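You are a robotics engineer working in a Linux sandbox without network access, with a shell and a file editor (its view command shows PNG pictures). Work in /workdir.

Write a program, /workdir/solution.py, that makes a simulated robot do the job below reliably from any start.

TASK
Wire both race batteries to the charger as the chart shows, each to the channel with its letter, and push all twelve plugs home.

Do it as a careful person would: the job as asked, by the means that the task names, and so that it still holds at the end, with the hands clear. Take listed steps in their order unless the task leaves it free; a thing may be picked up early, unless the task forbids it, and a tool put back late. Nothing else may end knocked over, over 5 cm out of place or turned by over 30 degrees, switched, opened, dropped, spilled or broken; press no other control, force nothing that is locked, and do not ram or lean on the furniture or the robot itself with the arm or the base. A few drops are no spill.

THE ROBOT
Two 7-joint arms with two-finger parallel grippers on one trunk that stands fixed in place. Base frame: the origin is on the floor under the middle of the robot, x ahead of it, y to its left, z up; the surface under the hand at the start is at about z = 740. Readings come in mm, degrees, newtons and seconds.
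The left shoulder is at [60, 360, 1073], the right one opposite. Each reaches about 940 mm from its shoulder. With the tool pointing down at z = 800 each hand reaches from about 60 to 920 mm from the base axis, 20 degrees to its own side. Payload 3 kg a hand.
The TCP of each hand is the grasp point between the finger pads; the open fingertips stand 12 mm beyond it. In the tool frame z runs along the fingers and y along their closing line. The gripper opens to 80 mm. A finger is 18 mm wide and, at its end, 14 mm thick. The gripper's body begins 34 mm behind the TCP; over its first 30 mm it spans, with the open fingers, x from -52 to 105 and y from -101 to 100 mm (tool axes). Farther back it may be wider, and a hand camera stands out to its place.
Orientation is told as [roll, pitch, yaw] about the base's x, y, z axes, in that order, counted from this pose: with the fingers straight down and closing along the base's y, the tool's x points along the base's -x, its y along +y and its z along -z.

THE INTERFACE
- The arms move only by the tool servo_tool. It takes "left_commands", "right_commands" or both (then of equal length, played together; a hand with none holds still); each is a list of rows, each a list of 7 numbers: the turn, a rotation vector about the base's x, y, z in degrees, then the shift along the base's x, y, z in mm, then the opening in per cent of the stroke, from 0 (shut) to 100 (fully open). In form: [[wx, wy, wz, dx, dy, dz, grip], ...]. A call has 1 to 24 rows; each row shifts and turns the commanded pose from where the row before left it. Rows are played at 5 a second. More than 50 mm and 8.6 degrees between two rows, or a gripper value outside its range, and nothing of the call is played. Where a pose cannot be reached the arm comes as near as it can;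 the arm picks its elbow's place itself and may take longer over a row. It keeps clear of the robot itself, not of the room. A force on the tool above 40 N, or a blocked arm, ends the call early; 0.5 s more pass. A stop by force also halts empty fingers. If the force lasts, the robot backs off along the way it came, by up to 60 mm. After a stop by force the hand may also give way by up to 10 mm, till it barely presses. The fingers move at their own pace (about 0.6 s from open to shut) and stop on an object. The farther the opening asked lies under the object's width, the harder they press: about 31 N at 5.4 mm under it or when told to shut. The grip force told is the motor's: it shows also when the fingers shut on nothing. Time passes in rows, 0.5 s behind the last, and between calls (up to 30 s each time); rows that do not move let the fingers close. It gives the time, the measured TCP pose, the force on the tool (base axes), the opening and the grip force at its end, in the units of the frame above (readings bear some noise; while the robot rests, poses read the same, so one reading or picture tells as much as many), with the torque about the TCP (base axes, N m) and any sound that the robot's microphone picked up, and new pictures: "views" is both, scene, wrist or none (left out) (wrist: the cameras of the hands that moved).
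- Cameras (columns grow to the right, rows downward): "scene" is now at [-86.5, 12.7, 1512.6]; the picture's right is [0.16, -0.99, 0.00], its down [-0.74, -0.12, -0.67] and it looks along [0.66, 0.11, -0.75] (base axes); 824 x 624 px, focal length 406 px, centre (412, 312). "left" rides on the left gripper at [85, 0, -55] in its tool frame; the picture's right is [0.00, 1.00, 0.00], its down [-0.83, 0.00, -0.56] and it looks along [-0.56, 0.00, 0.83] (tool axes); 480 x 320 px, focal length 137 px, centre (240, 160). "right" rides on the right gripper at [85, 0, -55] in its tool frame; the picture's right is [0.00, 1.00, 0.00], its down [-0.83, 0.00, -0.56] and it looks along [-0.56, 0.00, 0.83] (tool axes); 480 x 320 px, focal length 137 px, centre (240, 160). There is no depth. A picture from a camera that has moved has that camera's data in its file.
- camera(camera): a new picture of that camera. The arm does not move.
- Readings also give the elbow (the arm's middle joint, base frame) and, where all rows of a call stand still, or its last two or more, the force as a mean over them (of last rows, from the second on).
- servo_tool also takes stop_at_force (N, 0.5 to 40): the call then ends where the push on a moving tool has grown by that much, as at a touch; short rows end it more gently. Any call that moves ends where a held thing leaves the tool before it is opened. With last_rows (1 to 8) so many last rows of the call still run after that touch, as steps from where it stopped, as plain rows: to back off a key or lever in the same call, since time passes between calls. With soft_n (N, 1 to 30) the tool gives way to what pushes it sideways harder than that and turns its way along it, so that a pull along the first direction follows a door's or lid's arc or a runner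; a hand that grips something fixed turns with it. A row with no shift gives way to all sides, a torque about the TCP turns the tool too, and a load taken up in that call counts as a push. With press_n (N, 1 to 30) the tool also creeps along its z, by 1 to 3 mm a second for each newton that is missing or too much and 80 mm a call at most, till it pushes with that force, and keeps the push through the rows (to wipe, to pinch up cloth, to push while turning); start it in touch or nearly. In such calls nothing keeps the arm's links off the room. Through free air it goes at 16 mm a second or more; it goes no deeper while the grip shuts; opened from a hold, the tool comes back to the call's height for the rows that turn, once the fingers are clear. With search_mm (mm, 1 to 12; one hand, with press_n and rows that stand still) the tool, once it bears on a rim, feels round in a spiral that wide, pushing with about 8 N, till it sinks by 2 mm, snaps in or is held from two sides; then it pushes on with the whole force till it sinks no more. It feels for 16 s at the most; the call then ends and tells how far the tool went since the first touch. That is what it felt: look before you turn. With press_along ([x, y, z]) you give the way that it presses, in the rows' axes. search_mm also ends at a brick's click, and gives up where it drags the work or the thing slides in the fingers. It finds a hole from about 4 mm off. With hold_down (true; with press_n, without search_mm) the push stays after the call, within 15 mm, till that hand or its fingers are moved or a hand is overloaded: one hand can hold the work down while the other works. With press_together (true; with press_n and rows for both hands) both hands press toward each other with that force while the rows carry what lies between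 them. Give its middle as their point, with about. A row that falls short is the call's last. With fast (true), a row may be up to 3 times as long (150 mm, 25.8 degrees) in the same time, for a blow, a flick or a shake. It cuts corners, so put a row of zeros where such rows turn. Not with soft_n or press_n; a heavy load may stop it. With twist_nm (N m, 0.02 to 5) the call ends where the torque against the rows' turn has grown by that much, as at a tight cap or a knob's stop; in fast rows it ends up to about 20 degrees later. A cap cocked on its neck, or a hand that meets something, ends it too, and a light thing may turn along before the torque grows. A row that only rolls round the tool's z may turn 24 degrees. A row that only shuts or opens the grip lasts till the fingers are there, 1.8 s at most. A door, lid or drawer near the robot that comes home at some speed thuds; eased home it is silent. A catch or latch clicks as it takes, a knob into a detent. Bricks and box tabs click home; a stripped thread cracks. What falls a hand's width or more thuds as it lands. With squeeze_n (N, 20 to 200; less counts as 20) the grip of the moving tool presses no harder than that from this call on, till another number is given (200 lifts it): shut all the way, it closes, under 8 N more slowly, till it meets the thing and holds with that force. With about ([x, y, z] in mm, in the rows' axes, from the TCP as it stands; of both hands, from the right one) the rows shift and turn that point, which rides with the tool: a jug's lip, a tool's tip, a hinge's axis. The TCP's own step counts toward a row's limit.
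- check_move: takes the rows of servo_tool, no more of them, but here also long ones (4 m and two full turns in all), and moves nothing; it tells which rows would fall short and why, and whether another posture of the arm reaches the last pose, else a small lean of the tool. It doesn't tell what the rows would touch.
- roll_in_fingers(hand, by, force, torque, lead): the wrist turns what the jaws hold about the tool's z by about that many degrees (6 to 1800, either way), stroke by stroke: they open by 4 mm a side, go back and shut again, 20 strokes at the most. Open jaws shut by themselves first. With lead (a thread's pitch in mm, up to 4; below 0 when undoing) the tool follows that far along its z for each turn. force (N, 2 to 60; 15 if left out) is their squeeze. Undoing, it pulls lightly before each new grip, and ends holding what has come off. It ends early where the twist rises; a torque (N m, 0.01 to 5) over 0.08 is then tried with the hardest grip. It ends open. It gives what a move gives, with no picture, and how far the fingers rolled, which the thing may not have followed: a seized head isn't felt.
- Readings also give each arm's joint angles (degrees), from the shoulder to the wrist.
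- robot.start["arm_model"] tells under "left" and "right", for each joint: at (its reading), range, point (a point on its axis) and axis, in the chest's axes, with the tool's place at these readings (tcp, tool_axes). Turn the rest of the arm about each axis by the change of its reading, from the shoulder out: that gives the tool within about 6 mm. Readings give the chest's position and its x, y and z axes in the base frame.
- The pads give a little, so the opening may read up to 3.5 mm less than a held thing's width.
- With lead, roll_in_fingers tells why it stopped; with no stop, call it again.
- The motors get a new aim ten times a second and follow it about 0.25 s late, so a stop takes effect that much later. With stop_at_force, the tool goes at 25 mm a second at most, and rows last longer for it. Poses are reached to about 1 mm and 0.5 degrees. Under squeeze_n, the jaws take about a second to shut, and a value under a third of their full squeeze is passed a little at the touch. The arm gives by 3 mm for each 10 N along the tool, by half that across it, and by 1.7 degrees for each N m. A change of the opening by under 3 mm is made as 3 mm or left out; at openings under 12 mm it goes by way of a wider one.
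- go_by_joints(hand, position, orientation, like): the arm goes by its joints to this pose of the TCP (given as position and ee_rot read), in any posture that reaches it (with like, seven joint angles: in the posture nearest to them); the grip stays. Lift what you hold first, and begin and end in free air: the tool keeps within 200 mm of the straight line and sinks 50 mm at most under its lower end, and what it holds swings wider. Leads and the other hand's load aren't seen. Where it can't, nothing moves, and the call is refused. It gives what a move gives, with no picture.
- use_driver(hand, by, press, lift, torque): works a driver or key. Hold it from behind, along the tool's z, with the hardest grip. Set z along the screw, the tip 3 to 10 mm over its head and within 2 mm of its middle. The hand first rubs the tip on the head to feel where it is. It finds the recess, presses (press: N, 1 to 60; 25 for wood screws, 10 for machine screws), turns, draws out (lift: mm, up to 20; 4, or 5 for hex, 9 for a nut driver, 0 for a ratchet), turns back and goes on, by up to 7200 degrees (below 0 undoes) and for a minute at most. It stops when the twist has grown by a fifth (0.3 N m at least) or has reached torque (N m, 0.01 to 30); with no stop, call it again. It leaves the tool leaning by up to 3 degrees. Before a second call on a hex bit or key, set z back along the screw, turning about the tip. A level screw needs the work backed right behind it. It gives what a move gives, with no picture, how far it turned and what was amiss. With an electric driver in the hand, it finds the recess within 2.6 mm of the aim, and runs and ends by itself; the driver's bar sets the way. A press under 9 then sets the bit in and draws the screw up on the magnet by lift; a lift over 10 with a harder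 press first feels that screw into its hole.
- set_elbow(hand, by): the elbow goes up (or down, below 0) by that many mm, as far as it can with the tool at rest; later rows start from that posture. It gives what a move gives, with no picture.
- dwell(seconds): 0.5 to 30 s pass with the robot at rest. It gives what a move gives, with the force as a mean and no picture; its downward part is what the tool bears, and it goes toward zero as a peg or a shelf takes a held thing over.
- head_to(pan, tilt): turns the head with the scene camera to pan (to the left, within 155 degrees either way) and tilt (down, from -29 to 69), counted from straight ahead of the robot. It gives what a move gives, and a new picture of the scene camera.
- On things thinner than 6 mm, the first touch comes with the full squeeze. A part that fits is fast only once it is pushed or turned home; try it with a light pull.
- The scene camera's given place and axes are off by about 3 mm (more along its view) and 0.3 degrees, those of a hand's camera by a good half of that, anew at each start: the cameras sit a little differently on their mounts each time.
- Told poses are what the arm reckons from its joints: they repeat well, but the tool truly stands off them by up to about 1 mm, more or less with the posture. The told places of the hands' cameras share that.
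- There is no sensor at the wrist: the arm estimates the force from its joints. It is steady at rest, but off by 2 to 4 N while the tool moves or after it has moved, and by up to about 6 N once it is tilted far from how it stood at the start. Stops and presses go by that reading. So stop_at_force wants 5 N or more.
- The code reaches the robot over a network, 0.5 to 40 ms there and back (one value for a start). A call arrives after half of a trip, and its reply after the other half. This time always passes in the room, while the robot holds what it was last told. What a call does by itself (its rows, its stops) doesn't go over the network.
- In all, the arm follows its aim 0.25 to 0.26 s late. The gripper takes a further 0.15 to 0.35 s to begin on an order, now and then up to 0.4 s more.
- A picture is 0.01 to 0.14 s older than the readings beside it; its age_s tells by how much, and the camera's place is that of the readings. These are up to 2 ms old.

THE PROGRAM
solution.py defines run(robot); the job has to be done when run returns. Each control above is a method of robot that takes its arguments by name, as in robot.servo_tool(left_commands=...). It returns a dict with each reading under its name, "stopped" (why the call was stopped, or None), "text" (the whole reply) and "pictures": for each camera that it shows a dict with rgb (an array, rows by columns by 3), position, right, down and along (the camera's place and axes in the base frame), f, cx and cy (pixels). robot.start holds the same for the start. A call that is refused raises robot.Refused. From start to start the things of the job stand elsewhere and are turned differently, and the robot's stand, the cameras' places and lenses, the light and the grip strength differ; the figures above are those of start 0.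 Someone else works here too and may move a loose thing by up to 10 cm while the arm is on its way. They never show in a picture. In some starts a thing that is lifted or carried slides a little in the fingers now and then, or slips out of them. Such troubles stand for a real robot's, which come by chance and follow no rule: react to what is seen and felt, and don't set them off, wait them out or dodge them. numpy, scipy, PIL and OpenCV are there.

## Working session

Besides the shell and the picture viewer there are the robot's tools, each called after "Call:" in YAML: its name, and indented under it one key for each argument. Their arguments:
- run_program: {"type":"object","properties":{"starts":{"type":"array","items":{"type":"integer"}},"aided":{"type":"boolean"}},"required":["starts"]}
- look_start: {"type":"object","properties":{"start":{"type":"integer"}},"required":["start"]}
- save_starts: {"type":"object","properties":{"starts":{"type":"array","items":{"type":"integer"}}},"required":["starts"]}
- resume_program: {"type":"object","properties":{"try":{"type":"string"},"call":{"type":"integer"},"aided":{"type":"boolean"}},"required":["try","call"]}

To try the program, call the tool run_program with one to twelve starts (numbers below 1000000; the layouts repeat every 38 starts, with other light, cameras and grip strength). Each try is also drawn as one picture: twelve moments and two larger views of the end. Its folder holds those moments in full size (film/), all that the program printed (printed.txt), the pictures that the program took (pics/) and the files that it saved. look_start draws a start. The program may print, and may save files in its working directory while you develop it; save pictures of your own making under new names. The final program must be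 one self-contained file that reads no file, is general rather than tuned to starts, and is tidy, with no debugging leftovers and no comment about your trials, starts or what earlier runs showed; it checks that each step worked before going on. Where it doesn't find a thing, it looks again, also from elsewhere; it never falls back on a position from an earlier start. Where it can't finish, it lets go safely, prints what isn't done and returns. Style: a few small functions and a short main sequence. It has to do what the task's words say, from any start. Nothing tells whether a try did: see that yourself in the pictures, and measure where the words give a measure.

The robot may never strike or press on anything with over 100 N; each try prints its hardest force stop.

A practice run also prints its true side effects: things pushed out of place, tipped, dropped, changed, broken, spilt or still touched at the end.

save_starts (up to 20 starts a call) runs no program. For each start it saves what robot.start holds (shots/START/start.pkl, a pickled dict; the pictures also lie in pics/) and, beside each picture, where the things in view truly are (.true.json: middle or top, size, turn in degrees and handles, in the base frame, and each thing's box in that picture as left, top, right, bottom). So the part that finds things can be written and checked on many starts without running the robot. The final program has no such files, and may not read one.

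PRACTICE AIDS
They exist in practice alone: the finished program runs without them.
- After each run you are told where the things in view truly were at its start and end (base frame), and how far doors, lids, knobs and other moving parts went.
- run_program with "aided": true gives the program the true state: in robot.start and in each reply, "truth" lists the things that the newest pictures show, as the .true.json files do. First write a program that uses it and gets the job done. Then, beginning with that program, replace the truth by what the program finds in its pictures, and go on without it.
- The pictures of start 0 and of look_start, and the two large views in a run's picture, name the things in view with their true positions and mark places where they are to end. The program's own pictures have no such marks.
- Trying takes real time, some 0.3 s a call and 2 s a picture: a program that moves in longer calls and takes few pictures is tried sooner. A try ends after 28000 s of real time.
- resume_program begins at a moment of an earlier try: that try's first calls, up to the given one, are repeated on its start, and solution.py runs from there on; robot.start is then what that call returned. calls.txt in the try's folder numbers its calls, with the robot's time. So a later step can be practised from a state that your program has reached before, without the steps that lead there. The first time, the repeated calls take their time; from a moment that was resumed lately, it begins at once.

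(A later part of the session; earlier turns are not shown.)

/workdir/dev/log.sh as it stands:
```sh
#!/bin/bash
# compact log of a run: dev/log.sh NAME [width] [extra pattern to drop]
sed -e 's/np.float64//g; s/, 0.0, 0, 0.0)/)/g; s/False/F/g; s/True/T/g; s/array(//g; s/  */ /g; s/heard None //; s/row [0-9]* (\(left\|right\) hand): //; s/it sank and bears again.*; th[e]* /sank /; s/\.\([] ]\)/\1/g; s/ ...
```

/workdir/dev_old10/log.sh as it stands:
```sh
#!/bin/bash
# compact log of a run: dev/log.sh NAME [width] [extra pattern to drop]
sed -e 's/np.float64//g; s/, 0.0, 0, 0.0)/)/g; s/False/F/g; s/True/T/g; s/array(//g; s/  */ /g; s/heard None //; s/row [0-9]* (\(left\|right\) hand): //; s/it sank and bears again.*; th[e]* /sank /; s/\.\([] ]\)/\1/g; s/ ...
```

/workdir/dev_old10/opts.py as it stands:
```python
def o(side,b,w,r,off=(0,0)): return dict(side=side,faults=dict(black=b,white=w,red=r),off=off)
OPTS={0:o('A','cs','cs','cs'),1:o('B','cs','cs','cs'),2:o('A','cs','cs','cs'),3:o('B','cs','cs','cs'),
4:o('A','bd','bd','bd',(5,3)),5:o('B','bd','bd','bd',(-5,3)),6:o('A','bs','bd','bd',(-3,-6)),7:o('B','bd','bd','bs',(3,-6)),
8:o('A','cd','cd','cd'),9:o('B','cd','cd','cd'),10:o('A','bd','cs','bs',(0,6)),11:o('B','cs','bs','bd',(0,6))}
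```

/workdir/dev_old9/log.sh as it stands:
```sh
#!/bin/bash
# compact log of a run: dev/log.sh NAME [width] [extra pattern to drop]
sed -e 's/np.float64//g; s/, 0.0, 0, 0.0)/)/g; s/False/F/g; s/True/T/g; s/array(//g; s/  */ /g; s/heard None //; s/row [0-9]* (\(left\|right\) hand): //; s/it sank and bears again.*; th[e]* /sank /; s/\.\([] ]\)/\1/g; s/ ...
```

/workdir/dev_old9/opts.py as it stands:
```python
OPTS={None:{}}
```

```bash
cd /workdir; for s in 37 1 2 3 4 5; do echo == $s; dev/log.sh 046_start$s 110 'see#\|plan\|levelled'; done; python3 dev/sum.py '046_start[67]'
```

```text
== 37
INJECT 6 22 10.6
 held: [-0 0 -6] tilt 112 yaw -88.0
 droop 0.38
 unreachable right hand would fall short: row 2 (row 2: the arm is stretched; short by 8.0 mm and 0.0 degrees;
 touch 77.3 [0.2 0.5 11.8] [0 0 0.6] 10.6
 pressed 83.7 [1.2 1 8 ] [-2 -1.6 20.2] 10.8
 out of reach right 91.0 [790.9 -17.1 821.6]
 pressed 91.0 [1 0.6 3.2] [3.5 -1.5 8.7] 11.5
 held: [-1 0 -2] tilt 89 yaw -90.0
 peck 118.8 (0, 0) touch 0.0 easy 3.4 depth 15.9 force 8
 pushed 118.8 T [1.9 -0 2.2] 10.8
not home: [('B', 'B', 'red')]
== 1
INJECT 2 22 11.2
 held: [1 -0 -0] tilt 112 yaw -89.0
 droop 0.93
 peck 84.0 (0, 0) touch 0.0 easy 1.8 depth 1.8 force 12
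 pushed 84.7 F [-18 -0.3 0.2] 11.2
 held: [2 -0 -1] tilt 112 yaw -89.0
 touch 93.6 [0.2 0.1 8.4] [1.1 0.2 1.5] 11.2
 pressed 99.2 [2.9 0.6 4.8] [0.4 -0.4 20.5] 11.2
 pressed 104.9 [4.4 1.1 4.2] [-4 -0.9 19.5] 11.2
 held: [1 0 -1] tilt 99 yaw -89.0
 peck 127.9 (0, 0) touch 0.0 easy 4.8 depth 7.2 force 26
 regrip 127.9 7.2 26
 pushed 141.4 T [-0.5 -0.4 -0.9] 11.2
not home: [('B', 'B', 'red')]
== 2
INJECT 7 24 10.4
 held: [0 -0 -7] tilt 114 yaw -91.0
 droop 0.40
 touch 73.1 [0.3 0.1 13.8] [-0.8 -0.2 -0.3] 10.4
 pressed 79.6 [2.9 -0.8 9.3] [1.6 2.1 19.7] 10.8
 pressed 87.9 [5.7 -1.6 4.1] [-4.6 5 21.6] 11.5
 held: [-0 -0 -4] tilt 89 yaw -90.0
 peck 108.3 (0, 0) touch 0.0 easy 1.9 depth 1.9 force 10
 peck 116.4 (2.2, 0) touch 0.0 easy 2.2 depth 2.2 force 11
 peck 126.4 (-2.2, 0) touch 0.0 easy 11.2 depth 15.2 force 7
 pushed 126.4 T [1.2 -0.3 2.9] 10.8
not home: [('A', 'A', 'black')]
== 3
INJECT 5 22 11.1
 held: [-16 309 -27] tilt 90 yaw -180.0
 droop 0.32
 touch 74.5 [0.5 0.5 11.7] [-0.4 -2 1.8] 10.8
 pressed 82.8 [3.1 1.4 4.2] [-1.5 0.1 22.5] 11.1
 pressed 90.0 [3.2 1.5 0.3] [-6.3 -1.7 20.5] 11.9
 held: [-16 310 -28] tilt 90 yaw -180.0
 peck 112.8 (0, 0) touch 0.0 easy 5.8 depth 10.3 force 8
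 pushed 112.8 T [2.3 0 -0.7] 11.3
not home: [('B', 'B', 'white')]
== 4
INJECT 2 22 11.0
 held: [-1 -0 -3] tilt 112 yaw -88.0
 droop 0.71
 peck 94.5 (0, 0) touch 0.0 easy 2.4 depth 9.9 force 24
 regrip 94.5 9.9 24
 pushed 99.6 F [-8.1 -1.5 -5 ] 0.0
 held: [6 -1 -21] tilt 83 yaw -101.0
side A : the fingers do not hold the plug squarely (gap 0.0 mm)
not home: [('charger', 'A', 'white'), ('A', 'A', 'white')]
== 5
INJECT 4 17 10.9
 held: [1 -0 -3] tilt 107 yaw -90.0
 droop 0.84
 peck 82.8 (0, 0) touch 0.0 easy 0.3 depth 0.3 force 11
 pushed 83.7 F [-18.4 0.4 0.8] 10.9
 held: [1 -0 -4] tilt 107 yaw -90.0
 touch 92.7 [0.6 -0.2 9.2] [-1 0.5 0.3] 10.9
 pressed 98.6 [3.2 0.3 5.9] [-0.4 -1.9 19.3] 11.1
 pressed 106.3 [4.1 0.9 2.4] [-8.4 -2.7 21.1] 11.8
 held: [-1 -0 -0] tilt 90 yaw -89.0
 peck 130.1 (0, 0) touch 0.0 easy 10.4 depth 14.0 force 6
 pushed 130.1 T [0 -0.8 1 ] 11.1
not home: [('B', 'B', 'black')]
046_start6: cb.+ Ab<10.5>{in the fingers} Ab{between the fingers} Ab~ Ab.+ not home: []
046_start7: cw.+ Bw~ Bw<10.9>.........-{not click home} Bw~ Bw~ Bw{in the fingers} Bw.........-{not click home} not home: [('B', 'B', 'white')]
```

```bash
cd /workdir; ls; ls dev; wc -l dev/p*.py; cat dev/opts.py; cat dev/build.py
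```

```text
dev
dev_old1
dev_old10
dev_old2
dev_old3
dev_old4
dev_old5
dev_old6
dev_old7
dev_old8
dev_old9
pics
runs
shots
solution.py
start0
v
build.py
dbg.py
e1.py
e10.py
e11.py
e12.py
e13.py
e2.py
e3.py
e4.py
e5.py
e6.py
e7.py
e8.py
e9.py
errs.py
geo.py
held.py
inject.py
inject2.py
kin.py
lib0.py
log.sh
mk.py
mont.py
moved.py
off.py
opts.py
p1_geo.py
p2_view.py
p3_plug.py
p4_hand.py
p5_plan.py
p6_task.py
pecks.py
pitch.py
seated.py
steps.py
sum.py
t1.py
t10.py
t11.py
t12.py
t13.py
t14.py
t15.py
t16.py
t17.py
t18.py
t19.py
t2.py
t20.py
t3.py
t4.py
t5.py
t6.py
t7.py
t8.py
t9.py
t_coarse.py
  214 dev/p1_geo.py
  194 dev/p2_view.py
  152 dev/p3_plug.py
  140 dev/p4_hand.py
  159 dev/p5_plan.py
  540 dev/p6_task.py
   17 dev/pecks.py
   22 dev/pitch.py
 1438 total
def o(side,colour,slide,pivot,n=1): return dict(side=side,colour=colour,slide=slide,pivot=pivot,n=n)
OPTS={37:o('B','red',6,22),1:o('B','red',2,22),2:o('A','black',7,24),3:o('B','white',5,22),4:o('A','white',2,22),5:o('B','black',4,17),
6:o('A','black',2,20,2),7:o('B','white',2,20,2)}
"""python3 dev/build.py [final] ; options per start from dev/opts.py"""
import sys,glob,pickle,re
src=''.join(open(f).read() for f in sorted(glob.glob('/workdir/dev/p[1-9]_*.py')))
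if sys.argv[1:]==['final']:
    src=''.join(l for l in src.splitlines(True) if '#dbg' not in l)
else:
    ns={}; exec(open('/workdir/dev/opts.py').read(),ns); O=[]
    for k,o in ns['OPTS'].items():
        if k is None: O.append((None,o)); continue
        s=pickle.load(open(f'/workdir/shots/{k%38}/start.pkl','rb')); O.append((tuple(s['left_position'])+tuple(s['right_position']),o))
    src+=open('/workdir/dev/dbg.py').read()+'OPTIONS = %r\n'%O
compile(src,'solution.py','exec'); open('/workdir/solution.py','w').write(src); print(len(src.splitlines()),'lines')
```

```bash
cd /workdir; cat dev/p6_task.py
```

```text
# ---------------------------------------------------------------- looking

SURVEY = [(-60, 10, 95, 0, 0), (-50, 40, 75, 60, 0), (-40, 55, 65, 0, -20), (-25, 75, 60, 0, 0), (-50, 95, 75, -70, 0),
          (-25, 75, 125, 0, 0)]
OUTLOOKS = [(0, 170, 125, -90, 20), (-50, 150, 125, 0, 20), (10, 270, 125, -90, 20), (40, 200, 125, 0, 10),
            (-25, 60, 125, 0, 0), (-130, 150, 125, -60, 25)]


def board_pose(hand, bench, x, y, z, yaw, pitch):
    """A pose given for the left hand in the board's frame, mirrored for the right."""
    return np.r_[bench.board.outward([x, hand.sign * y, z]), bench.board.yaw + hand.sign * yaw, pitch, 0]


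def park(hand):
    pose = np.array([520.0, 430.0 * hand.sign, TABLE_HEIGHT + 220, -30.0 * hand.sign, 0, 0])
    try:
        hand.travel(pose, TABLE_HEIGHT + 170)
    except Trouble:
        hand.unwind(pose)


def find_bench(robot, home):
    for pan, tilt in ((0, 45), (20, 45), (-20, 45), (0, 35), (0, 58)):
        view = View(robot.head_to(pan=pan, tilt=tilt)["pictures"]["scene"])
        batteries = spot_batteries(view, TABLE_HEIGHT + BOARD_THICKNESS)
        if batteries:
            bench = Bench(batteries, home)
            bench.parts["charger"] = Frame(bench.board.outward([33, 0, SOCKET_HEIGHT["charger"]]), bench.board.yaw)
            return bench
    raise Trouble("the batteries are not to be seen")


def survey(hand, bench, letter):
    """Measure the batteries and the charger with this hand's camera, and the camera's place on the hand."""
    hand.grip, views = 100.0, []
    groups = [[part] for part in bench.parts]
    for pose in SURVEY:
        hand.travel(board_pose(hand, bench, *pose), 0 if views else bench.safe)
        views.append(hand.look())
        if len(views) == 1:
            for part in [part for part in bench.parts if marks(bench, part)]:
                search_part(bench, part, views[0], 32 if part == "charger" else 20)
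    fit_parts(bench, groups, views, hand.mount, reach=8.0)
    seen = fit_parts(bench, groups, views, hand.mount, reach=4.0)
    note("survey", hand.clock, seen, hand.mount.round(2), {k: (v.at.round(1).tolist(), round(v.yaw, 1)) for k, v in bench.parts.items()})  #dbg
    if any(count < 2 and marks(bench, part) for count, part in zip(seen, bench.parts)):
        raise Trouble("the sockets are not plainly seen")
    bench.lettering = battery_top(views[-1], bench.parts[letter])


def follow_board(hand, bench, key):
    """Look at the sockets again, as pushes may have shifted the board or a battery in its tray, or a plug may have come out."""
    hand.grip = 100.0
    y = hand.sign * bench.board.inward(bench.socket(*key).at)[1]
    hand.travel(board_pose(hand, bench, -25, y, 125, 0, 0), bench.safe)
    view, before, was = hand.look(), dict(bench.parts), bench.socket(*key).at
    found = follow_lettering(bench, key[1], view)
    (seen,) = fit_parts(bench, [list(before)], [view], reach=6.0 if found else 16.0)
    if not (found or seen):
        raise Lost("the board is not where it was")
    if key[0] != "charger":
        fit_parts(bench, [[key[0]]], [view], reach=4.0)
    note("follow", hand.clock, seen, (bench.socket(*key).at - was).round(1), round(bench.parts[key[0]].yaw - before[key[0]].yaw, 1))  #dbg
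    if np.linalg.norm(bench.socket(*key).at - was) < 0.8:
        bench.parts = before
    for done in [done for done in bench.home if done[1] == key[1]]:
        if socket_match(view, bench.socket(*done), done[0], done[2], 2.0)[0].max() > 0.78:
            print(f"{named(done)} has come out again")
            bench.home.remove(done)
    show(view, {}, hand)  #dbg


def locate(hand, bench, key, aloft):
    """A loose plug of this socket's colour, the view that shows it, and boxes round the other loose plugs.

    It is sought on the mat and then on the battery or, with aloft, there first.
    """
    colour = key[2]
    mat = bench.board.outward([-20, hand.sign * 160, PLUG_HALF_HEIGHT]), 240
    battery = bench.parts[key[1]].outward([0, 18, PLUG_HALF_HEIGHT]), 100
    outlooks = [board_pose(hand, bench, *outlook) for outlook in OUTLOOKS]
    hand.grip = 100.0
    for area, outlook in itertools.product((battery, mat) if aloft else (mat, battery), outlooks):
        if not hand.can_travel(outlook, bench.safe):
            continue
        hand.travel(outlook, bench.safe)
        view = hand.look()
        loose = {name: find_plugs(view, bench, name, *(area if name == colour else mat)) for name in COLOURS}
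        show(view, loose, hand)  #dbg
        count = sum((part, *key[1:]) not in bench.home for part in (key[1], "charger"))
        plugs = [plug for _, plug in sorted(loose[colour], key=lambda found: -found[0])][:count]
        if len(plugs) == 2 and hand.sign * plugs[0].inward(plugs[1].at)[1] < 0:
            plugs.reverse()
        if plugs:
            return plugs[0], view, [plug_box(plug, name) for name in COLOURS for _, plug in loose[name] if plug is not plugs[0]]
    raise Trouble(f"no loose {colour} plug is to be seen")


# ---------------------------------------------------------------- gripping plugs

CARRY_PACE = 10.0  # mm a row: the lead drags round the battery's corner, and must do so gently
SQUARE_GAP = (8.5, 12.8)  # the fingers' gap when they lie flat on a plug's body


def check_held(hand, gaps=SQUARE_GAP):
    if not gaps[0] < hand.gap < gaps[1]:
        raise Trouble(f"the fingers do not hold the plug squarely (gap {hand.gap} mm)")


def straddle(hand, bench, colour, plug, view, grasp):
    """Look at a plug again from close by and set the open fingers astride it. Returns where it lies."""
    hand.grip = 55.0
    upright, leaning = (shifted(way.pick(hand, plug), 62 * UP) for way in (replace(grasp, lean=0, roll=0), grasp))
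    hand.travel(upright if hand.can_travel(upright, bench.safe) else leaning, bench.safe)
    close = hand.look()
    seen, scores = fit_plug([view, close], bench, colour, plug)
    show(close, {colour: [(scores[1], seen)]}, hand)  #dbg
    turned, on_mat = wrap(plug.yaw - seen.yaw), plug.at[2] < bench.mat + RAISED
    if scores[1] < (0.35 if on_mat else 0.2) or abs(turned) > 20:
        raise (Aloft if on_mat else Trouble)("the plug is not where it was seen")
    plug = swivelled(seen, np.clip(turned, -4, 4) if grasp.skew else 0, -seen.pitch)
    plug.at[2] = max(bench.mat + PLUG_HALF_HEIGHT, plug.at[2] - 9)
    pick = grasp.pick(hand, plug)
    hand.grip = grasp.gap / 0.8
    hand.move(raised(pick, hand.aim[2]))
    hand.settle(shifted(pick, 14 * UP))
    hand.feel(-14 * UP, 8.0, pace=3.0)
    return replace(plug, pitch=min(seen.pitch, 15.0) if seen.pitch > 3.5 else 0.0)


def lay_down(hand, bench, pose):
    """Set what the fingers hold on the mat, with the tool in this pose. It goes there as low as the way is clear."""
    over, points = shifted(pose, 10 * UP), np.vstack([finger_points(hand.gap), HAND_BODY])
    for height in (bench.mat + 45, bench.mat + 90, bench.safe):
        way = np.linspace(*hand.route(hand.aim, over, height)[:2], 20)
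        if height > hand.aim[2] + 15 and clearance(points, way, bench.obstacles()) > 10:
            break
    note("   lay down at", round(height - bench.mat))  #dbg
    hand.travel(over, height, pace=CARRY_PACE)
    hand.feel(-10 * UP, 6.0, pace=3.0)


def grip(hand, plug, grasp):
    """Close on the plug between the fingers; one that lay askew gets a second squeeze to lie flat.

    A plug whose lead holds its tail up keeps that slant. Returns the grasp as it has turned out,
    and by how much the tool misses that, in its own axes.
    """
    if hand.at[2] > grasp.pose(replace(plug, pitch=0))[2] + 1.8:
        raise Crowded("a finger has come down on something")
    hand.jaws(0)
    if grasp.skew or hand.gap > 11.5:
        hand.jaws(hand.gap + 4)
        hand.jaws(0)
    if hand.gap >= SQUARE_GAP[1]:
        raise Crowded("the plug does not lie flat between the fingers")
    check_held(hand)
    grasp = replace(grasp, lean=grasp.lean + plug.pitch)
    miss = (hand.at - grasp.pose(plug)[:3]) @ hand.axes * [1, 0, 1]
    note("   gripped", hand.clock, hand.gap, miss.round(1), round(plug.pitch))  #dbg
    return grasp, miss


# ---------------------------------------------------------------- seating plugs

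PECKS = [(0, 0), (2.2, 0), (-2.2, 0), (1.1, 1.9), (-1.1, -1.9), (-1.1, 1.9), (1.1, -1.9), (4.4, 0), (-4.4, 0)]


def stand_by(helper, bench, key):
    """Wait over the charger's top, as near to this socket as leaves room for the other hand and as the arm reaches."""
    charger = bench.parts["charger"]
    y = np.clip(CHANNEL_SOCKETS[key[1]][key[2]] + 128 * helper.sign, -100, 100)
    helper.grip = 0.0
    for x, roll in ((40, 0), (22, 0), (22, 12), (22, 24)):
        pose = np.r_[charger.outward([x, y, CHARGER_BOX[1][2] + 24]), charger.yaw - 90 * helper.sign, -45, roll * helper.sign]
        if helper.can_travel(pose, bench.safe + 20, shifted(pose, [8, 0, -30])):
            break
    if x < 40: note("   stand by", x, roll)  #dbg
    helper.travel(pose, bench.safe + 20)


@contextmanager
def held_down(helper):
    """While this lasts, the waiting hand bears on the charger and draws it back against the push."""
    if helper is None:
        yield
        return
    rest = helper.force
    try:
        if helper.feel(-16 * UP, 5.0, pace=1.5):
            raise Trouble("the charger's top was not felt")
        for depth in (8, 2, 2, 2, 2):
            if not helper.lean(-depth * UP) or (helper.force - rest) @ UP > 22:
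                break
        helper.lean([-3.0, 0, 0])
        note("   hold", helper.clock, helper.force - rest)  #dbg
        yield
    finally:
        helper.relax()
        helper.move(shifted(helper.aim, 12 * UP))


class Push:
    """The way of a held plug into its socket. A depth is that of its tip below the socket's face."""

    def __init__(self, hand, helper, axis, nose, seat):
        self.hand, self.helper, self.axis, self.nose = hand, helper, axis, nose
        self.face = seat[:3] - nose * axis
        hand.resync()
        hand.lean(2 * axis, helper=helper)
        self.rest, hand.clicked = hand.force, False

    @property
    def depth(self):
        return (self.hand.at - self.face) @ self.axis

    @property
    def force(self):
        return (self.rest - self.hand.force) @ self.axis

    def go(self, depth, through, rows=1):
        """Aim at a depth on the line that runs through this point."""
        aim = through + (depth - (through - self.face) @ self.axis) * self.axis
        self.hand.lean(*[aim - self.hand.aim[:3]] * rows, helper=self.helper)

    def press(self, force):
        """Push on in steps that give way sideways, till the plug clicks or meets this force. Returns the depth of its first touch."""
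        hand, touch = self.hand, np.inf
        for _ in range(24):
            if self.force > 5:
                touch = min(touch, self.depth)
            if hand.clicked or self.force > force or np.linalg.norm(hand.force) > 34:
                break
            if hand.gap < SQUARE_GAP[0] or self.depth > self.nose + 6:
                break
            side = hand.force - self.rest + self.force * self.axis
            step = np.interp(self.force, (4, 6, 16, 24), (2.0, 1.5, 1.5, 0.9)) * self.axis
            if not hand.lean(step + 0.12 * side * max(1 - 3 / (np.linalg.norm(side) + 0.1), 0), helper=self.helper):
                break
            note("     step", (hand.at - self.face - self.nose * self.axis).round(1), (hand.force - self.rest).round(1), self.helper.force if self.helper else "")  #dbg
        return touch

    def find_hole(self, pecks):
        """Try the tip at spots round the place of the socket till it sinks in. Returns how deep it went easily, or None.

        A hard push on the socket's face would turn the plug in the fingers, so the tip has to sink a little
        by itself first. Only the blade of a battery's white plug may catch at the very mouth.
        """
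        across, clear, face = self.hand.axes[:, 1], self.depth, 0.0
        least, surely = (3.0, 5.0) if self.nose > 10 else (1.3 if self.helper else -1.0, 6.5)
        for swing, side in pecks:
            self.go(clear, self.face + swing * np.cross(across, self.axis) + side * across)
            face = min(face, self.press(9.0))
            if not self.hand.clicked and self.depth < 4.0:
                self.hand.waggle(self.axis, self.helper)
                self.press(9.0)
            easy = self.depth
            if easy > face + least:
                self.press(23.0)
            note("   peck", self.hand.clock, (swing, side), "touch %.1f easy %.1f depth %.1f force %.0f" % (face, easy, self.depth, self.force))  #dbg
            if self.hand.clicked or self.depth > np.clip(easy + 1.5, 2.0, surely):
                return easy
            clear = face - 4.0
            self.go(clear, self.hand.aim[:3])
        return None

    def take_anew(self, depth):
        """Let a plug that stands in its socket straighten itself, and grip it again as if it were this deep."""
        note("   regrip", self.hand.clock, round(self.depth, 1), round(self.force))  #dbg
        line = self.hand.at
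        for gap, at, rows in ((0, self.depth, 1), (16, self.depth, 4), (16, depth, 1), (0, depth, 5)):
            self.hand.grip = gap / 0.8
            self.go(at, line, rows)

    def bottom(self):
        """Push a battery's plug that has clicked right to the bottom, once as it is held and once gripped anew."""
        self.hand.clicked = False
        was = self.depth  #dbg
        self.press(22.0)
        note("   bottom", round(was, 1), round(self.depth, 1), round(self.force))  #dbg
        self.take_anew(min(self.depth, self.nose) - 1)
        was = self.depth  #dbg
        self.press(24.0)
        note("   bottom", round(was, 1), round(self.depth, 1), round(self.force), self.hand.clicked)  #dbg


def push_home(hand, helper, bench, key, seat, pecks=PECKS):
    """Push the held plug into its socket. Returns whether it clicked; if it did not, it is drawn out again.

    One that sticks in a battery is let go instead, as a pull would lift the battery from its tray.
    """
    axis, nose = bench.socket(*key).axes[:, 0], NOSE[key[2]]
    with held_down(helper):
        push = Push(hand, helper, axis, nose, seat)
        easy = push.find_hole(pecks)
        sticks = easy is not None and push.force > 8 and (helper is None or push.depth > min(6.0, 0.6 * nose))
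        for _ in range(3 if sticks else 0):
            if not hand.clicked and hand.gap > SQUARE_GAP[0]:
                push.take_anew(easy - 2)
                push.press(31.0)
        note("   pushed", hand.clock, hand.clicked, (hand.at - seat[:3]).round(1), hand.gap)  #dbg
        clicked = hand.clicked
        if clicked and helper is None:
            push.bottom()
        hand.relax()
    if not clicked:
        spy(hand, None, seat)  #dbg
        if sticks and helper is None:
            let_go(hand, bench)
            raise Trouble("the plug sticks before it is home")
        hand.move(shifted(hand.aim, -(max(push.depth, 0) + 8) * axis), pace=3.0)
    return clicked


def level(hand, bench, seat):
    """Press the held plug on the charger's top till it lies level and then, with an eased grip, flush with the fingertips.

    Returns whether that is in reach.
    """
    check_held(hand)
    spots = (shifted(seat, bench.parts["charger"].axes @ [ahead, 0, CHARGER_BOX[1][2] + 23]) for ahead in (28, 20))
    above = next((spot for spot in spots if hand.can_travel(spot, spot[2], shifted(spot, -26 * UP))), None)
    if above is None:
        return False
    hand.travel(above, above[2], pace=CARRY_PACE)
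    hand.feel(-20 * UP, 6.0, pace=1.5)
    rest = hand.force
    note("   touch", hand.clock, hand.at - above[:3] + 18.5 * UP, hand.force, hand.gap)  #dbg
    for gap in (hand.gap - 0.5, 0):
        for _ in range(12):
            if not hand.lean(-2 * UP) or (hand.force - rest) @ UP > 19:
                break
        note("   pressed", hand.clock, hand.at - above[:3] + 18.5 * UP, hand.force - rest, hand.gap)  #dbg
        hand.relax()
        hand.jaws(gap)
    note("   levelled")  #dbg
    hand.move(above, pace=CARRY_PACE)
    return True


def approach(bench, key, seat):
    """The pose from which a plug comes down to its socket."""
    return shifted(seat, 45 * UP - (NOSE[key[2]] + 12) * bench.socket(*key).axes[:, 0])


def carry(hand, bench, key, over):
    """Lift the held plug and bring it toward the charger by a way on which its lead does not hook round a battery.

    The lead of an inner socket has to cross the battery, so it goes high and turns last, to come down on top.
    """
    lifted = raised(hand.aim, bench.mat + 85)
    if abs(CHANNEL_SOCKETS[key[1]][key[2]]) < 45:
        high = raised(over, bench.mat + 150)
        hand.move(raised(lifted, high[2]), pace=25.0)
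        hand.move(np.r_[high[:3], lifted[3:]], high, pace=15.0)
    else:
        ahead = max(bench.board.inward(lifted[:3])[0] + 30, 0)
        hand.move(lifted, shifted(lifted, -ahead * bench.board.axes[:, 0]), pace=25.0)


def line_up(hand, bench, key, seat):
    """Bring the held plug down in front of its socket."""
    axis = bench.socket(*key).axes[:, 0]
    before = shifted(seat, -(NOSE[key[2]] + 8) * axis)
    hand.move(approach(bench, key, seat), pace=CARRY_PACE)
    check_held(hand)
    hand.move(shifted(before, -4 * axis), pace=CARRY_PACE)
    hand.settle(before)
    check_held(hand)
    spy(hand, key, seat)  #dbg


def let_go(hand, bench):
    hand.jaws(RELEASE_GAP)
    hand.feel(-(25 if abs(hand.aim[4]) < 30 else 60) * hand.axes[:, 2], 9.0, pace=5.0)
    hand.rise(bench.safe)


def seat_pose(hand, goal, grasp, miss):
    pose = grasp.put(hand, goal)
    return shifted(pose, tool_axes(pose) @ miss)


def has_slid(hand, goal, seat):
    return droops(hand.look(), replace(goal, at=goal.at + hand.at - seat[:3]))


def into_charger(hand, helper, bench, key, goal, grasp, miss, wary):
    """Put the gripped plug home in the charger. One that has slid or misses its hole is first set right in the fingers."""
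    seat = seat_pose(hand, goal, grasp, miss)
    carry(hand, bench, key, approach(bench, key, seat))
    line_up(hand, bench, key, seat)
    slid = wary and has_slid(hand, goal, seat)
    if not slid and push_home(hand, helper, bench, key, seat, PECKS[:1]):
        return
    if level(hand, bench, grasp.put(hand, goal)):
        seat = shifted(grasp.put(hand, goal), -0.7 * UP)
    elif slid:
        raise Slid("the plug has slid in the fingers")
    line_up(hand, bench, key, seat)
    if not push_home(hand, helper, bench, key, seat):
        raise Trouble("the plug did not click home")


def into_battery(hand, helper, bench, key, goal, grasp, miss, wary):
    """Put the gripped plug home in the battery. A white one that lay on its narrow side is tried from two sides."""
    goals = [goal]
    if key[2] == "white" and hand.gap < 10.5:
        turned = seat_frame(hand, bench, key, 180)
        goals = [turned] * can_seat(hand, bench, grasp, turned) + goals
    hand.move(raised(hand.aim, bench.mat + 85), pace=25.0)
    for goal in goals:
        seat = seat_pose(hand, goal, grasp, miss)
        line_up(hand, bench, key, seat)
        if wary and has_slid(hand, goal, seat):
            raise Slid("the plug has slid in the fingers")
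        if push_home(hand, helper, bench, key, seat):
            return
    raise Trouble("the plug did not click home")


def try_plug(hand, helper, bench, key, last):
    """Find a plug, grip it and put it home, or else on a better place; if it does not go home, lay it down again.

    Last is the trouble that ended the try before, if any.
    """
    plug, view, clutter = locate(hand, bench, key, aloft=isinstance(last, Aloft))
    plan = choose_plan(hand, bench, key, plug, clutter, direct=not isinstance(last, Crowded))
    note("plan", key, tuple(plan.grasp.__dict__.values()), bench.board.inward(plan.goal.at).round(), round(plan.goal.yaw), plan.detour)  #dbg
    plug = straddle(hand, bench, key[2], plug, view, plan.grasp)
    if plan.detour:
        hand.jaws(0)
        check_held(hand, (0.8, 24.0))
        lay_down(hand, bench, plan.grasp.put(hand, plan.goal))
        return
    grasp, miss = grip(hand, plug, plan.grasp)
    back = hand.aim
    try:
        deliver = into_charger if key[0] == "charger" else into_battery
        deliver(hand, helper, bench, key, plan.goal, grasp, miss, wary=not isinstance(last, Slid))
    except Trouble:
        if key[0] == "charger":  # the lead has been drawn round, and would kink on the way back
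            aside = Frame(bench.board.outward([20, 255 * hand.sign, PLUG_HALF_HEIGHT]), bench.board.yaw + 30 * hand.sign)
            back = plan.grasp.put(hand, next(free_places(hand, bench, key, aside, clutter), aside))
        if hand.grip == 0 and hand.gap > 1.5:
            lay_down(hand, bench, back)
        raise
    bench.home.add(key)
    let_go(hand, bench)


# ---------------------------------------------------------------- the job

ORDER = {"A": ("black", "white", "red"), "B": ("red", "white", "black")}  # from the inner socket of each battery outward
TRIES = 16  # for the two plugs of a lead together, detours included


def missing(home, letter, colours=COLOURS):
    """The plugs of a side that are not home, the charger's first."""
    return [key for key in itertools.product(("charger", letter), letter, colours) if key not in home]


def measure(robot, hand, letter, home):
    """The bench as this side's hand finds it, or None."""
    for _ in range(2):
        try:
            bench = find_bench(robot, home)
            STATE["bench"] = bench  #dbg
            survey(hand, bench, letter)
            return bench
        except (Trouble, robot.Refused) as trouble:
            print(f"side {letter}: {trouble}")
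        finally:
            withdraw(hand)
    return None


def connect(hand, other, bench, letter, colour):
    """Put both plugs of a lead home, with a fresh look before each try. Gives up where one trouble keeps coming back."""
    STATE["bench"] = bench  #dbg
    last, repeats = None, 0
    for _ in range(TRIES):
        keys = missing(bench.home, letter, [colour])
        if not keys or repeats == 3:
            return
        helper = other if keys[0][0] == "charger" else None
        if helper is None:
            park(other)
        follow_board(hand, bench, keys[0])
        if keys != missing(bench.home, letter, [colour]):
            continue
        try:
            if helper:
                stand_by(helper, bench, keys[0])
            try_plug(hand, helper, bench, keys[0], last)
            last = None
        except Trouble as trouble:
            print(f"{named(keys[0])}: {trouble}")
            last, repeats = trouble, repeats + 1 if str(trouble) == str(last) else 0
        hand.jaws(26)
        hand.rise(bench.safe)


def wire(robot, hand, other, bench, letter):
    """Wire one battery, lead by lead, as far as that is not done yet. Returns the bench, or None if it is lost."""
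    try:
        for colour in ORDER[letter]:
            connect(hand, other, bench, letter, colour)
        follow_board(hand, bench, (letter, letter, "white"))
    except (Trouble, robot.Refused) as trouble:
        print(f"side {letter}: {trouble}")
        if isinstance(trouble, Lost):
            bench = None
    withdraw(other)
    withdraw(hand)
    return bench


def withdraw(hand):
    """Let go of whatever is held, and take the hand out of the way."""
    with suppress(Trouble, hand.robot.Refused):
        hand.resync()
        hand.jaws(26)
        hand.rise(TABLE_HEIGHT + 135)
        park(hand)


def run(robot):
    hands, home = {"A": Hand(robot, "left"), "B": Hand(robot, "right")}, set()
    for hand in hands.values():
        withdraw(hand)
    benches = {letter: measure(robot, hands[letter], letter, home) for letter in "BA"}
    for letter, other in ("AB", "BA") * 3:
        if missing(home, letter):
            bench = benches[letter] or measure(robot, hands[letter], letter, home)
            benches[letter] = bench and wire(robot, hands[letter], hands[other], bench, letter)
    left = [named(key) for letter in "AB" for key in missing(home, letter)]
    print("not home: " + "; ".join(left) if left else "all twelve plugs are home")
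```

```bash
cd /workdir; cat dev/p1_geo.py dev/p4_hand.py
```

```text
"""Wire two race batteries to the duo charger and push all twelve plugs home.

Each hand wires the battery on its own side. The charger ends go in first, while the other
hand holds the charger down; then the loose ends are taken with a leaning hand and stood
upright in the battery. Lengths are in mm, angles in degrees and forces in newtons.
A tool pose is (x, y, z, yaw, pitch, roll); pitch turns the tool about the fingers' closing line.
"""
import itertools
from contextlib import contextmanager, suppress
from dataclasses import dataclass, replace

import cv2
import numpy as np
from scipy import ndimage
from scipy.optimize import least_squares, minimize
from scipy.spatial.transform import Rotation

UP = np.array([0.0, 0.0, 1.0])
COLOURS = ("red", "black", "white")

# The things of the job, each in its own frame.
TABLE_HEIGHT, BOARD_THICKNESS = 740.0, 9.0
SOCKET_HEIGHT = {"A": 25.0, "B": 25.0, "charger": 32.0}
BATTERY_SOCKETS = {"red": 32.0, "white": 0.0, "black": -32.0}
CHANNEL_SOCKETS = {"A": {"red": 92.0, "black": 60.0, "white": 28.0},
                   "B": {"red": -28.0, "black": -60.0, "white": -92.0}}
BATTERY_BOX = ((-24, -52, -25), (24, 88, 0))
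TRAY_BOX = ((-30, -58, -25), (30, 94, -17))
CHARGER_BOX = ((0, -113, -32), (105, 113, 25))
CHOCK_BOX = ((-8, -124, -32), (112, 124, -22))
PLUG_BODY, PLUG_HALF_HEIGHT, PLUG_TAIL = 24.0, 5.5, 33.0
NOSE = {"red": 14.0, "black": 14.0, "white": 8.0}
CABLE_REACH = 265.0
RAISED = 14.0  # a plug whose axis is higher above the mat than this lies on something


class Trouble(Exception):
    """A step did not work."""


class Crowded(Trouble):
    """A plug has to be moved to a clear place before it can be gripped well."""


class Slid(Trouble):
    """A plug has slid in the fingers."""


class Aloft(Trouble):
    """A plug that was taken to lie on the mat may lie higher."""


class Lost(Trouble):
    """The board is no longer where it was measured."""


def named(key):
    """Words for a socket's key, which is (part, letter, colour)."""
    return f"{key[2]} plug of {'channel' if key[0] == 'charger' else 'battery'} {key[1]}"


# ---------------------------------------------------------------- geometry

def turn(yaw, pitch=0.0):
    """Rotation by pitch about y, then by yaw about z."""
    a, b = np.radians(yaw), np.radians(pitch)
    ca, sa, cb, sb = np.cos(a), np.sin(a), np.cos(b), np.sin(b)
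    return np.array([[ca * cb, -sa, ca * sb], [sa * cb, ca, sa * sb], [-sb, 0.0, cb]])


def tool_axes(pose):
    return Rotation.from_euler("ZXY", pose[[3, 5, 4]], degrees=True).as_matrix() * [-1, 1, -1]


def wrap(angle):
    return (angle + 180.0) % 360.0 - 180.0


def shifted(pose, by):
    return np.r_[pose[:3] + by, pose[3:]]


def raised(pose, height):
    return shifted(pose, UP * max(height - pose[2], 0))


def backed(pose, by):
    """A pose drawn back along the fingers."""
    return shifted(pose, -by * tool_axes(pose)[:, 2])


def corners(low, high):
    return np.array(list(itertools.product(*zip(low, high))), float)


@dataclass
class Frame:
    """A place with a heading and a pitch. A plug's has its origin at the shoulder, x to the tip."""
    at: np.ndarray
    yaw: float = 0.0
    pitch: float = 0.0

    @property
    def axes(self):
        return turn(self.yaw, self.pitch)

    def outward(self, points):
        return self.at + np.asarray(points, float) @ self.axes.T

    def inward(self, points):
        return (np.asarray(points, float) - self.at) @ self.axes


@dataclass
class Box:
    frame: Frame
    low: tuple
    high: tuple

    def distance(self, points):
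        local = self.frame.inward(points)
        out = np.maximum(np.subtract(self.low, local), local - self.high)
        return np.linalg.norm(np.maximum(out, 0), axis=-1) + np.minimum(out.max(-1), 0)

    def corners(self):
        return self.frame.outward(corners(self.low, self.high))


def swivelled(plug, yaw, pitch=0.0):
    """A plug turned by these angles about the middle of its body."""
    middle = Frame(plug.outward([-PLUG_BODY / 2, 0, 0]), plug.yaw + yaw, plug.pitch + pitch)
    return replace(middle, at=middle.outward([PLUG_BODY / 2, 0, 0]))


def plug_box(plug, colour):
    return Box(plug, (-PLUG_TAIL, -6, -6), (NOSE[colour], 6, 6))


class Bench:
    """Where the batteries and the charger are, and which plugs are home."""

    def __init__(self, parts, home):
        self.parts, self.home, self.lettering = dict(parts), home, None

    @property
    def mat(self):
        return self.parts["A"].at[2] - SOCKET_HEIGHT["A"]

    @property
    def safe(self):
        """A height at which a hand clears everything on the board."""
        return self.mat + 125.0

    @property
    def board(self):
        """The middle of the mat, reckoned from the two batteries."""
        a, b = self.parts["A"], self.parts["B"]
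        middle = Frame((a.at + b.at) / 2, (a.yaw + b.yaw) / 2)
        return Frame(middle.outward([86, 18, -SOCKET_HEIGHT["A"]]), middle.yaw)

    def socket(self, part, letter, colour):
        """The frame that a plug has when it is home in this socket."""
        frame = self.parts[part]
        if part == "charger":
            return Frame(frame.outward([0, CHANNEL_SOCKETS[letter][colour], 0]), frame.yaw)
        return Frame(frame.outward([0, BATTERY_SOCKETS[colour], 0]), frame.yaw + 90, 90.0)

    def sockets(self, part):
        return [(part, letter, colour) for letter in "AB" for colour in COLOURS if part in (letter, "charger")]

    def bodies(self):
        charger = self.parts["charger"]
        return ([Box(self.parts[letter], *box) for letter in "AB" for box in (BATTERY_BOX, TRAY_BOX)]
                + [Box(charger, *CHARGER_BOX), Box(charger, *CHOCK_BOX)])

    def seated(self, leads=True):
        """The plugs that are home and, with leads, the start of each one's lead."""
        sizes = [(PLUG_TAIL, 6)] + [(PLUG_TAIL + 28, 3)] * leads
        return [Box(self.socket(*key), (-length, -half, -half), (0, half, half)) for key in self.home for length, half in sizes]

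    def chart(self):
        return Box(Frame(self.board.outward([178, 0, -BOARD_THICKNESS]), self.board.yaw, 22.0), (0, -280, 0), (150, 280, 330))

    def obstacles(self, leads=True):
        table = Box(self.board, (-300, -600, -100), (400, 600, -BOARD_THICKNESS))
        board = Box(self.board, (-156, -400, -100), (156, 400, 0))
        return [table, board, self.chart()] + self.bodies() + self.seated(leads)


def surface(low, high, step=8.0):
    """Points on the faces of a box."""
    lines = [np.linspace(a, b, int(np.ceil((b - a) / step)) + 1) for a, b in zip(low, high)]
    grid = np.stack(np.meshgrid(*lines, indexing="ij"), -1).reshape(-1, 3)
    return grid[np.any((grid == low) | (grid == high), axis=1)]


HAND_BODY = np.vstack([
    surface((-22, -102, -70), (22, 102, -35), 11), surface((-32, -102, -102), (32, 102, -70), 16),
    surface((-52, -35, -102), (-22, 35, -44), 12), surface((-50, -50, -210), (50, 50, -102), 25),
    Frame(np.array([84.5, 0, -55]), 0, -34).outward(surface((-13, -22, -22), (13, 22, 0))),
    surface((40, -8, -105), (90, 8, -85), 16)])
FINGER = np.vstack([surface((-9, 0, -6), (9, 14, 12), 5), surface((-10, 2, -20), (10, 21, -10)),
                    surface((-10, 4, -35), (10, 27, -24))])


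def finger_points(gap):
    finger = FINGER + [0, gap / 2, 0]
    return np.vstack([finger, finger * [1, -1, 1]])


def clearance(points, poses, boxes):
    """The least distance between tool points, carried through these poses, and the boxes."""
    world = np.vstack([pose[:3] + points @ tool_axes(pose).T for pose in poses])
    return min((box.distance(world).min() for box in boxes), default=np.inf)


# ---------------------------------------------------------------- moving a hand

class Hand:
    """One arm: its last readings, the pose that it was last told, and its moves."""

    def __init__(self, robot, side):
        self.robot, self.side = robot, side
        self.sign = 1 if side == "left" else -1
        self.mount = np.zeros(6)
        self.clicked = False
        self.posture = list(robot.start[f"{side}_joint angles"])
        self.read(robot.start)
        self.grip, self.aim = 100.0, np.zeros(6)
        self.resync()

    def read(self, reply):
        self.at = np.array(reply[f"{self.side}_position"], float)
        self.axes = Rotation.from_euler("xyz", reply[f"{self.side}_ee_rot"], degrees=True).as_matrix() * [-1, 1, -1]
        self.gap = reply[f"{self.side}_finger_gap"]
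        self.force = np.array(reply[f"{self.side}_wrist_force"], float)
        self.clicked |= "snap" in str(reply.get("heard"))
        self.halted = bool(reply["stopped"]) or f"{self.side} hand out of reach" in reply["text"]
        if f"{self.side} hand out of reach" in reply["text"]: note("   out of reach", self.side, reply["clock"], self.at)  #dbg
        self.clock = reply["clock"]  #dbg
        if reply.get("heard") not in (None, "snap") or (reply.get("stopped") and "as much as was asked" not in reply["stopped"]): note("  !", self.side, reply["clock"], "heard", reply.get("heard"), str(reply.get("stopped"))[11:85], self.at, self.force)  #dbg

    def resync(self):
        """Take the measured pose as the one that the next rows start from."""
        yaw, roll, pitch = Rotation.from_matrix(self.axes * [-1, 1, -1]).as_euler("ZXY", degrees=True)
        self.aim = np.r_[self.at, self.aim[3] + wrap(yaw - self.aim[3]), pitch, roll]

    def wound(self, pose):
        """The same pose, with its yaw counted within the wrist's range."""
        middle = -60.0 * self.sign
        return np.r_[pose[:3], middle + wrap(pose[3] - middle), pose[4:]]

    def steps(self, path, pace, swing=7.0):
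        poses = []
        for start, end in zip([self.aim, *path], path):
            change = end - start
            count = int(np.ceil(max(np.linalg.norm(change[:3]) / pace, np.linalg.norm(change[3:]) / swing, 0.1)))
            poses += [start + change * k / count for k in range(1, count + 1)]
        return poses

    def commands(self, poses):
        rows, at, axes = [], self.aim[:3], tool_axes(self.aim)
        for pose in poses:
            turned = Rotation.from_matrix(tool_axes(pose) @ axes.T).as_rotvec(degrees=True)
            rows.append(np.r_[turned, pose[:3] - at, self.grip].tolist())
            at, axes = pose[:3], tool_axes(pose)
        return {f"{self.side}_commands": rows}

    def reaches(self, *path):
        reply = self.robot.check_move(**self.commands(self.steps(path, 400.0, 70.0)[:24]))
        if "every row is in reach" not in reply["text"]: note("   unreachable", reply["text"][:110])  #dbg
        return "every row is in reach" in reply["text"]

    def play(self, poses, **options):
        """Go through these poses, one to a row. Returns whether nothing stopped the hand."""
        for first in range(0, len(poses), 24):
            part = poses[first:first + 24]
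            reply = self.robot.servo_tool(**self.commands(part), **options)
            self.read(reply)
            self.aim = part[-1]
            off = np.degrees(Rotation.from_matrix(self.axes @ tool_axes(self.aim).T).magnitude())
            if self.halted or np.linalg.norm(self.at - self.aim[:3]) > 14 or off > 5:
                if not reply["stopped"]: note("   short", self.aim, self.at, round(off, 1))  #dbg
                self.resync()
                return False
        return True

    def move(self, *path, pace=40.0):
        if not self.play(self.steps(path, pace, swing=min(7.0, 0.45 * pace))):
            raise Trouble(f"the {self.side} hand was stopped on its way")

    def settle(self, pose):
        """Go to a pose and take out what the arm misses it by."""
        self.move(pose, pace=20.0)
        if np.linalg.norm(pose[:3] - self.at) > 0.4:
            self.move(shifted(self.aim, pose[:3] - self.at))

    def feel(self, shift, force, pace=3.0):
        """Shift the tool slowly till it meets this force. Returns whether it went the whole way."""
        return self.play(self.steps([shifted(self.aim, shift)], pace), stop_at_force=force)

    def lean(self, *shifts, helper=None):
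        """Shift the aim against what stops the tool. A helper keeps its own push only if it gets rows too."""
        poses = [shifted(self.aim, shift) for shift in shifts]
        reply = self.robot.servo_tool(**self.commands(poses), **(helper.commands([helper.aim] * len(poses)) if helper else {}))
        self.aim = poses[-1]
        for hand in filter(None, (self, helper)):
            hand.read(reply)
            if hand.halted:
                hand.resync()
        return not self.halted

    def relax(self):
        self.lean(self.at - self.aim[:3])

    def waggle(self, direction, helper):
        """Circle a little about a direction of pushing, to work a thing past the rim of its hole."""
        across = np.linalg.svd([direction])[2][1:]
        self.lean(*[0.7 * turn(angle)[:2, 0] @ across for angle in range(0, 720, 60)], np.zeros(3), helper=helper)

    def jaws(self, gap):
        self.grip = gap / 0.8
        self.play([self.aim])

    def look(self):
        self.play([self.aim])
        return View(self.robot.camera(camera=self.side)["pictures"][self.side], self)

    def rise(self, height):
        """Go up to a height in free air. Where a lead catches the hand, slip out of it sideways."""
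        for heading in (90, 180, -90, 0):
            if self.aim[2] > height - 1 or self.feel(UP * (height - self.aim[2]), 9.0, pace=5.0):
                return self.resync()
            note("   caught", self.clock, self.at, self.force)  #dbg
            self.feel(-12 * UP, 9.0, pace=5.0)
            self.feel(45 * turn(heading * self.sign)[:, 0], 9.0, pace=5.0)
        raise Trouble(f"the {self.side} hand is caught")

    def travel(self, pose, height, pace=40.0):
        """Go to a pose by way of a safe height."""
        self.move(*self.route(self.aim, pose, height), pace=pace)

    def can_travel(self, pose, height, *onward):
        return self.reaches(*self.route(self.aim, pose, height), *onward)

    def unwind(self, pose):
        """Go to an upright pose by the joints, in a posture like the first."""
        self.read(self.robot.go_by_joints(hand=self.side, position=pose[:3].tolist(), orientation=[0.0, 0.0, float(pose[3])], like=self.posture))
        self.aim = pose
        self.resync()

    @staticmethod
    def route(start, end, height):
        return [raised(start, height), raised(end, height), end]
```

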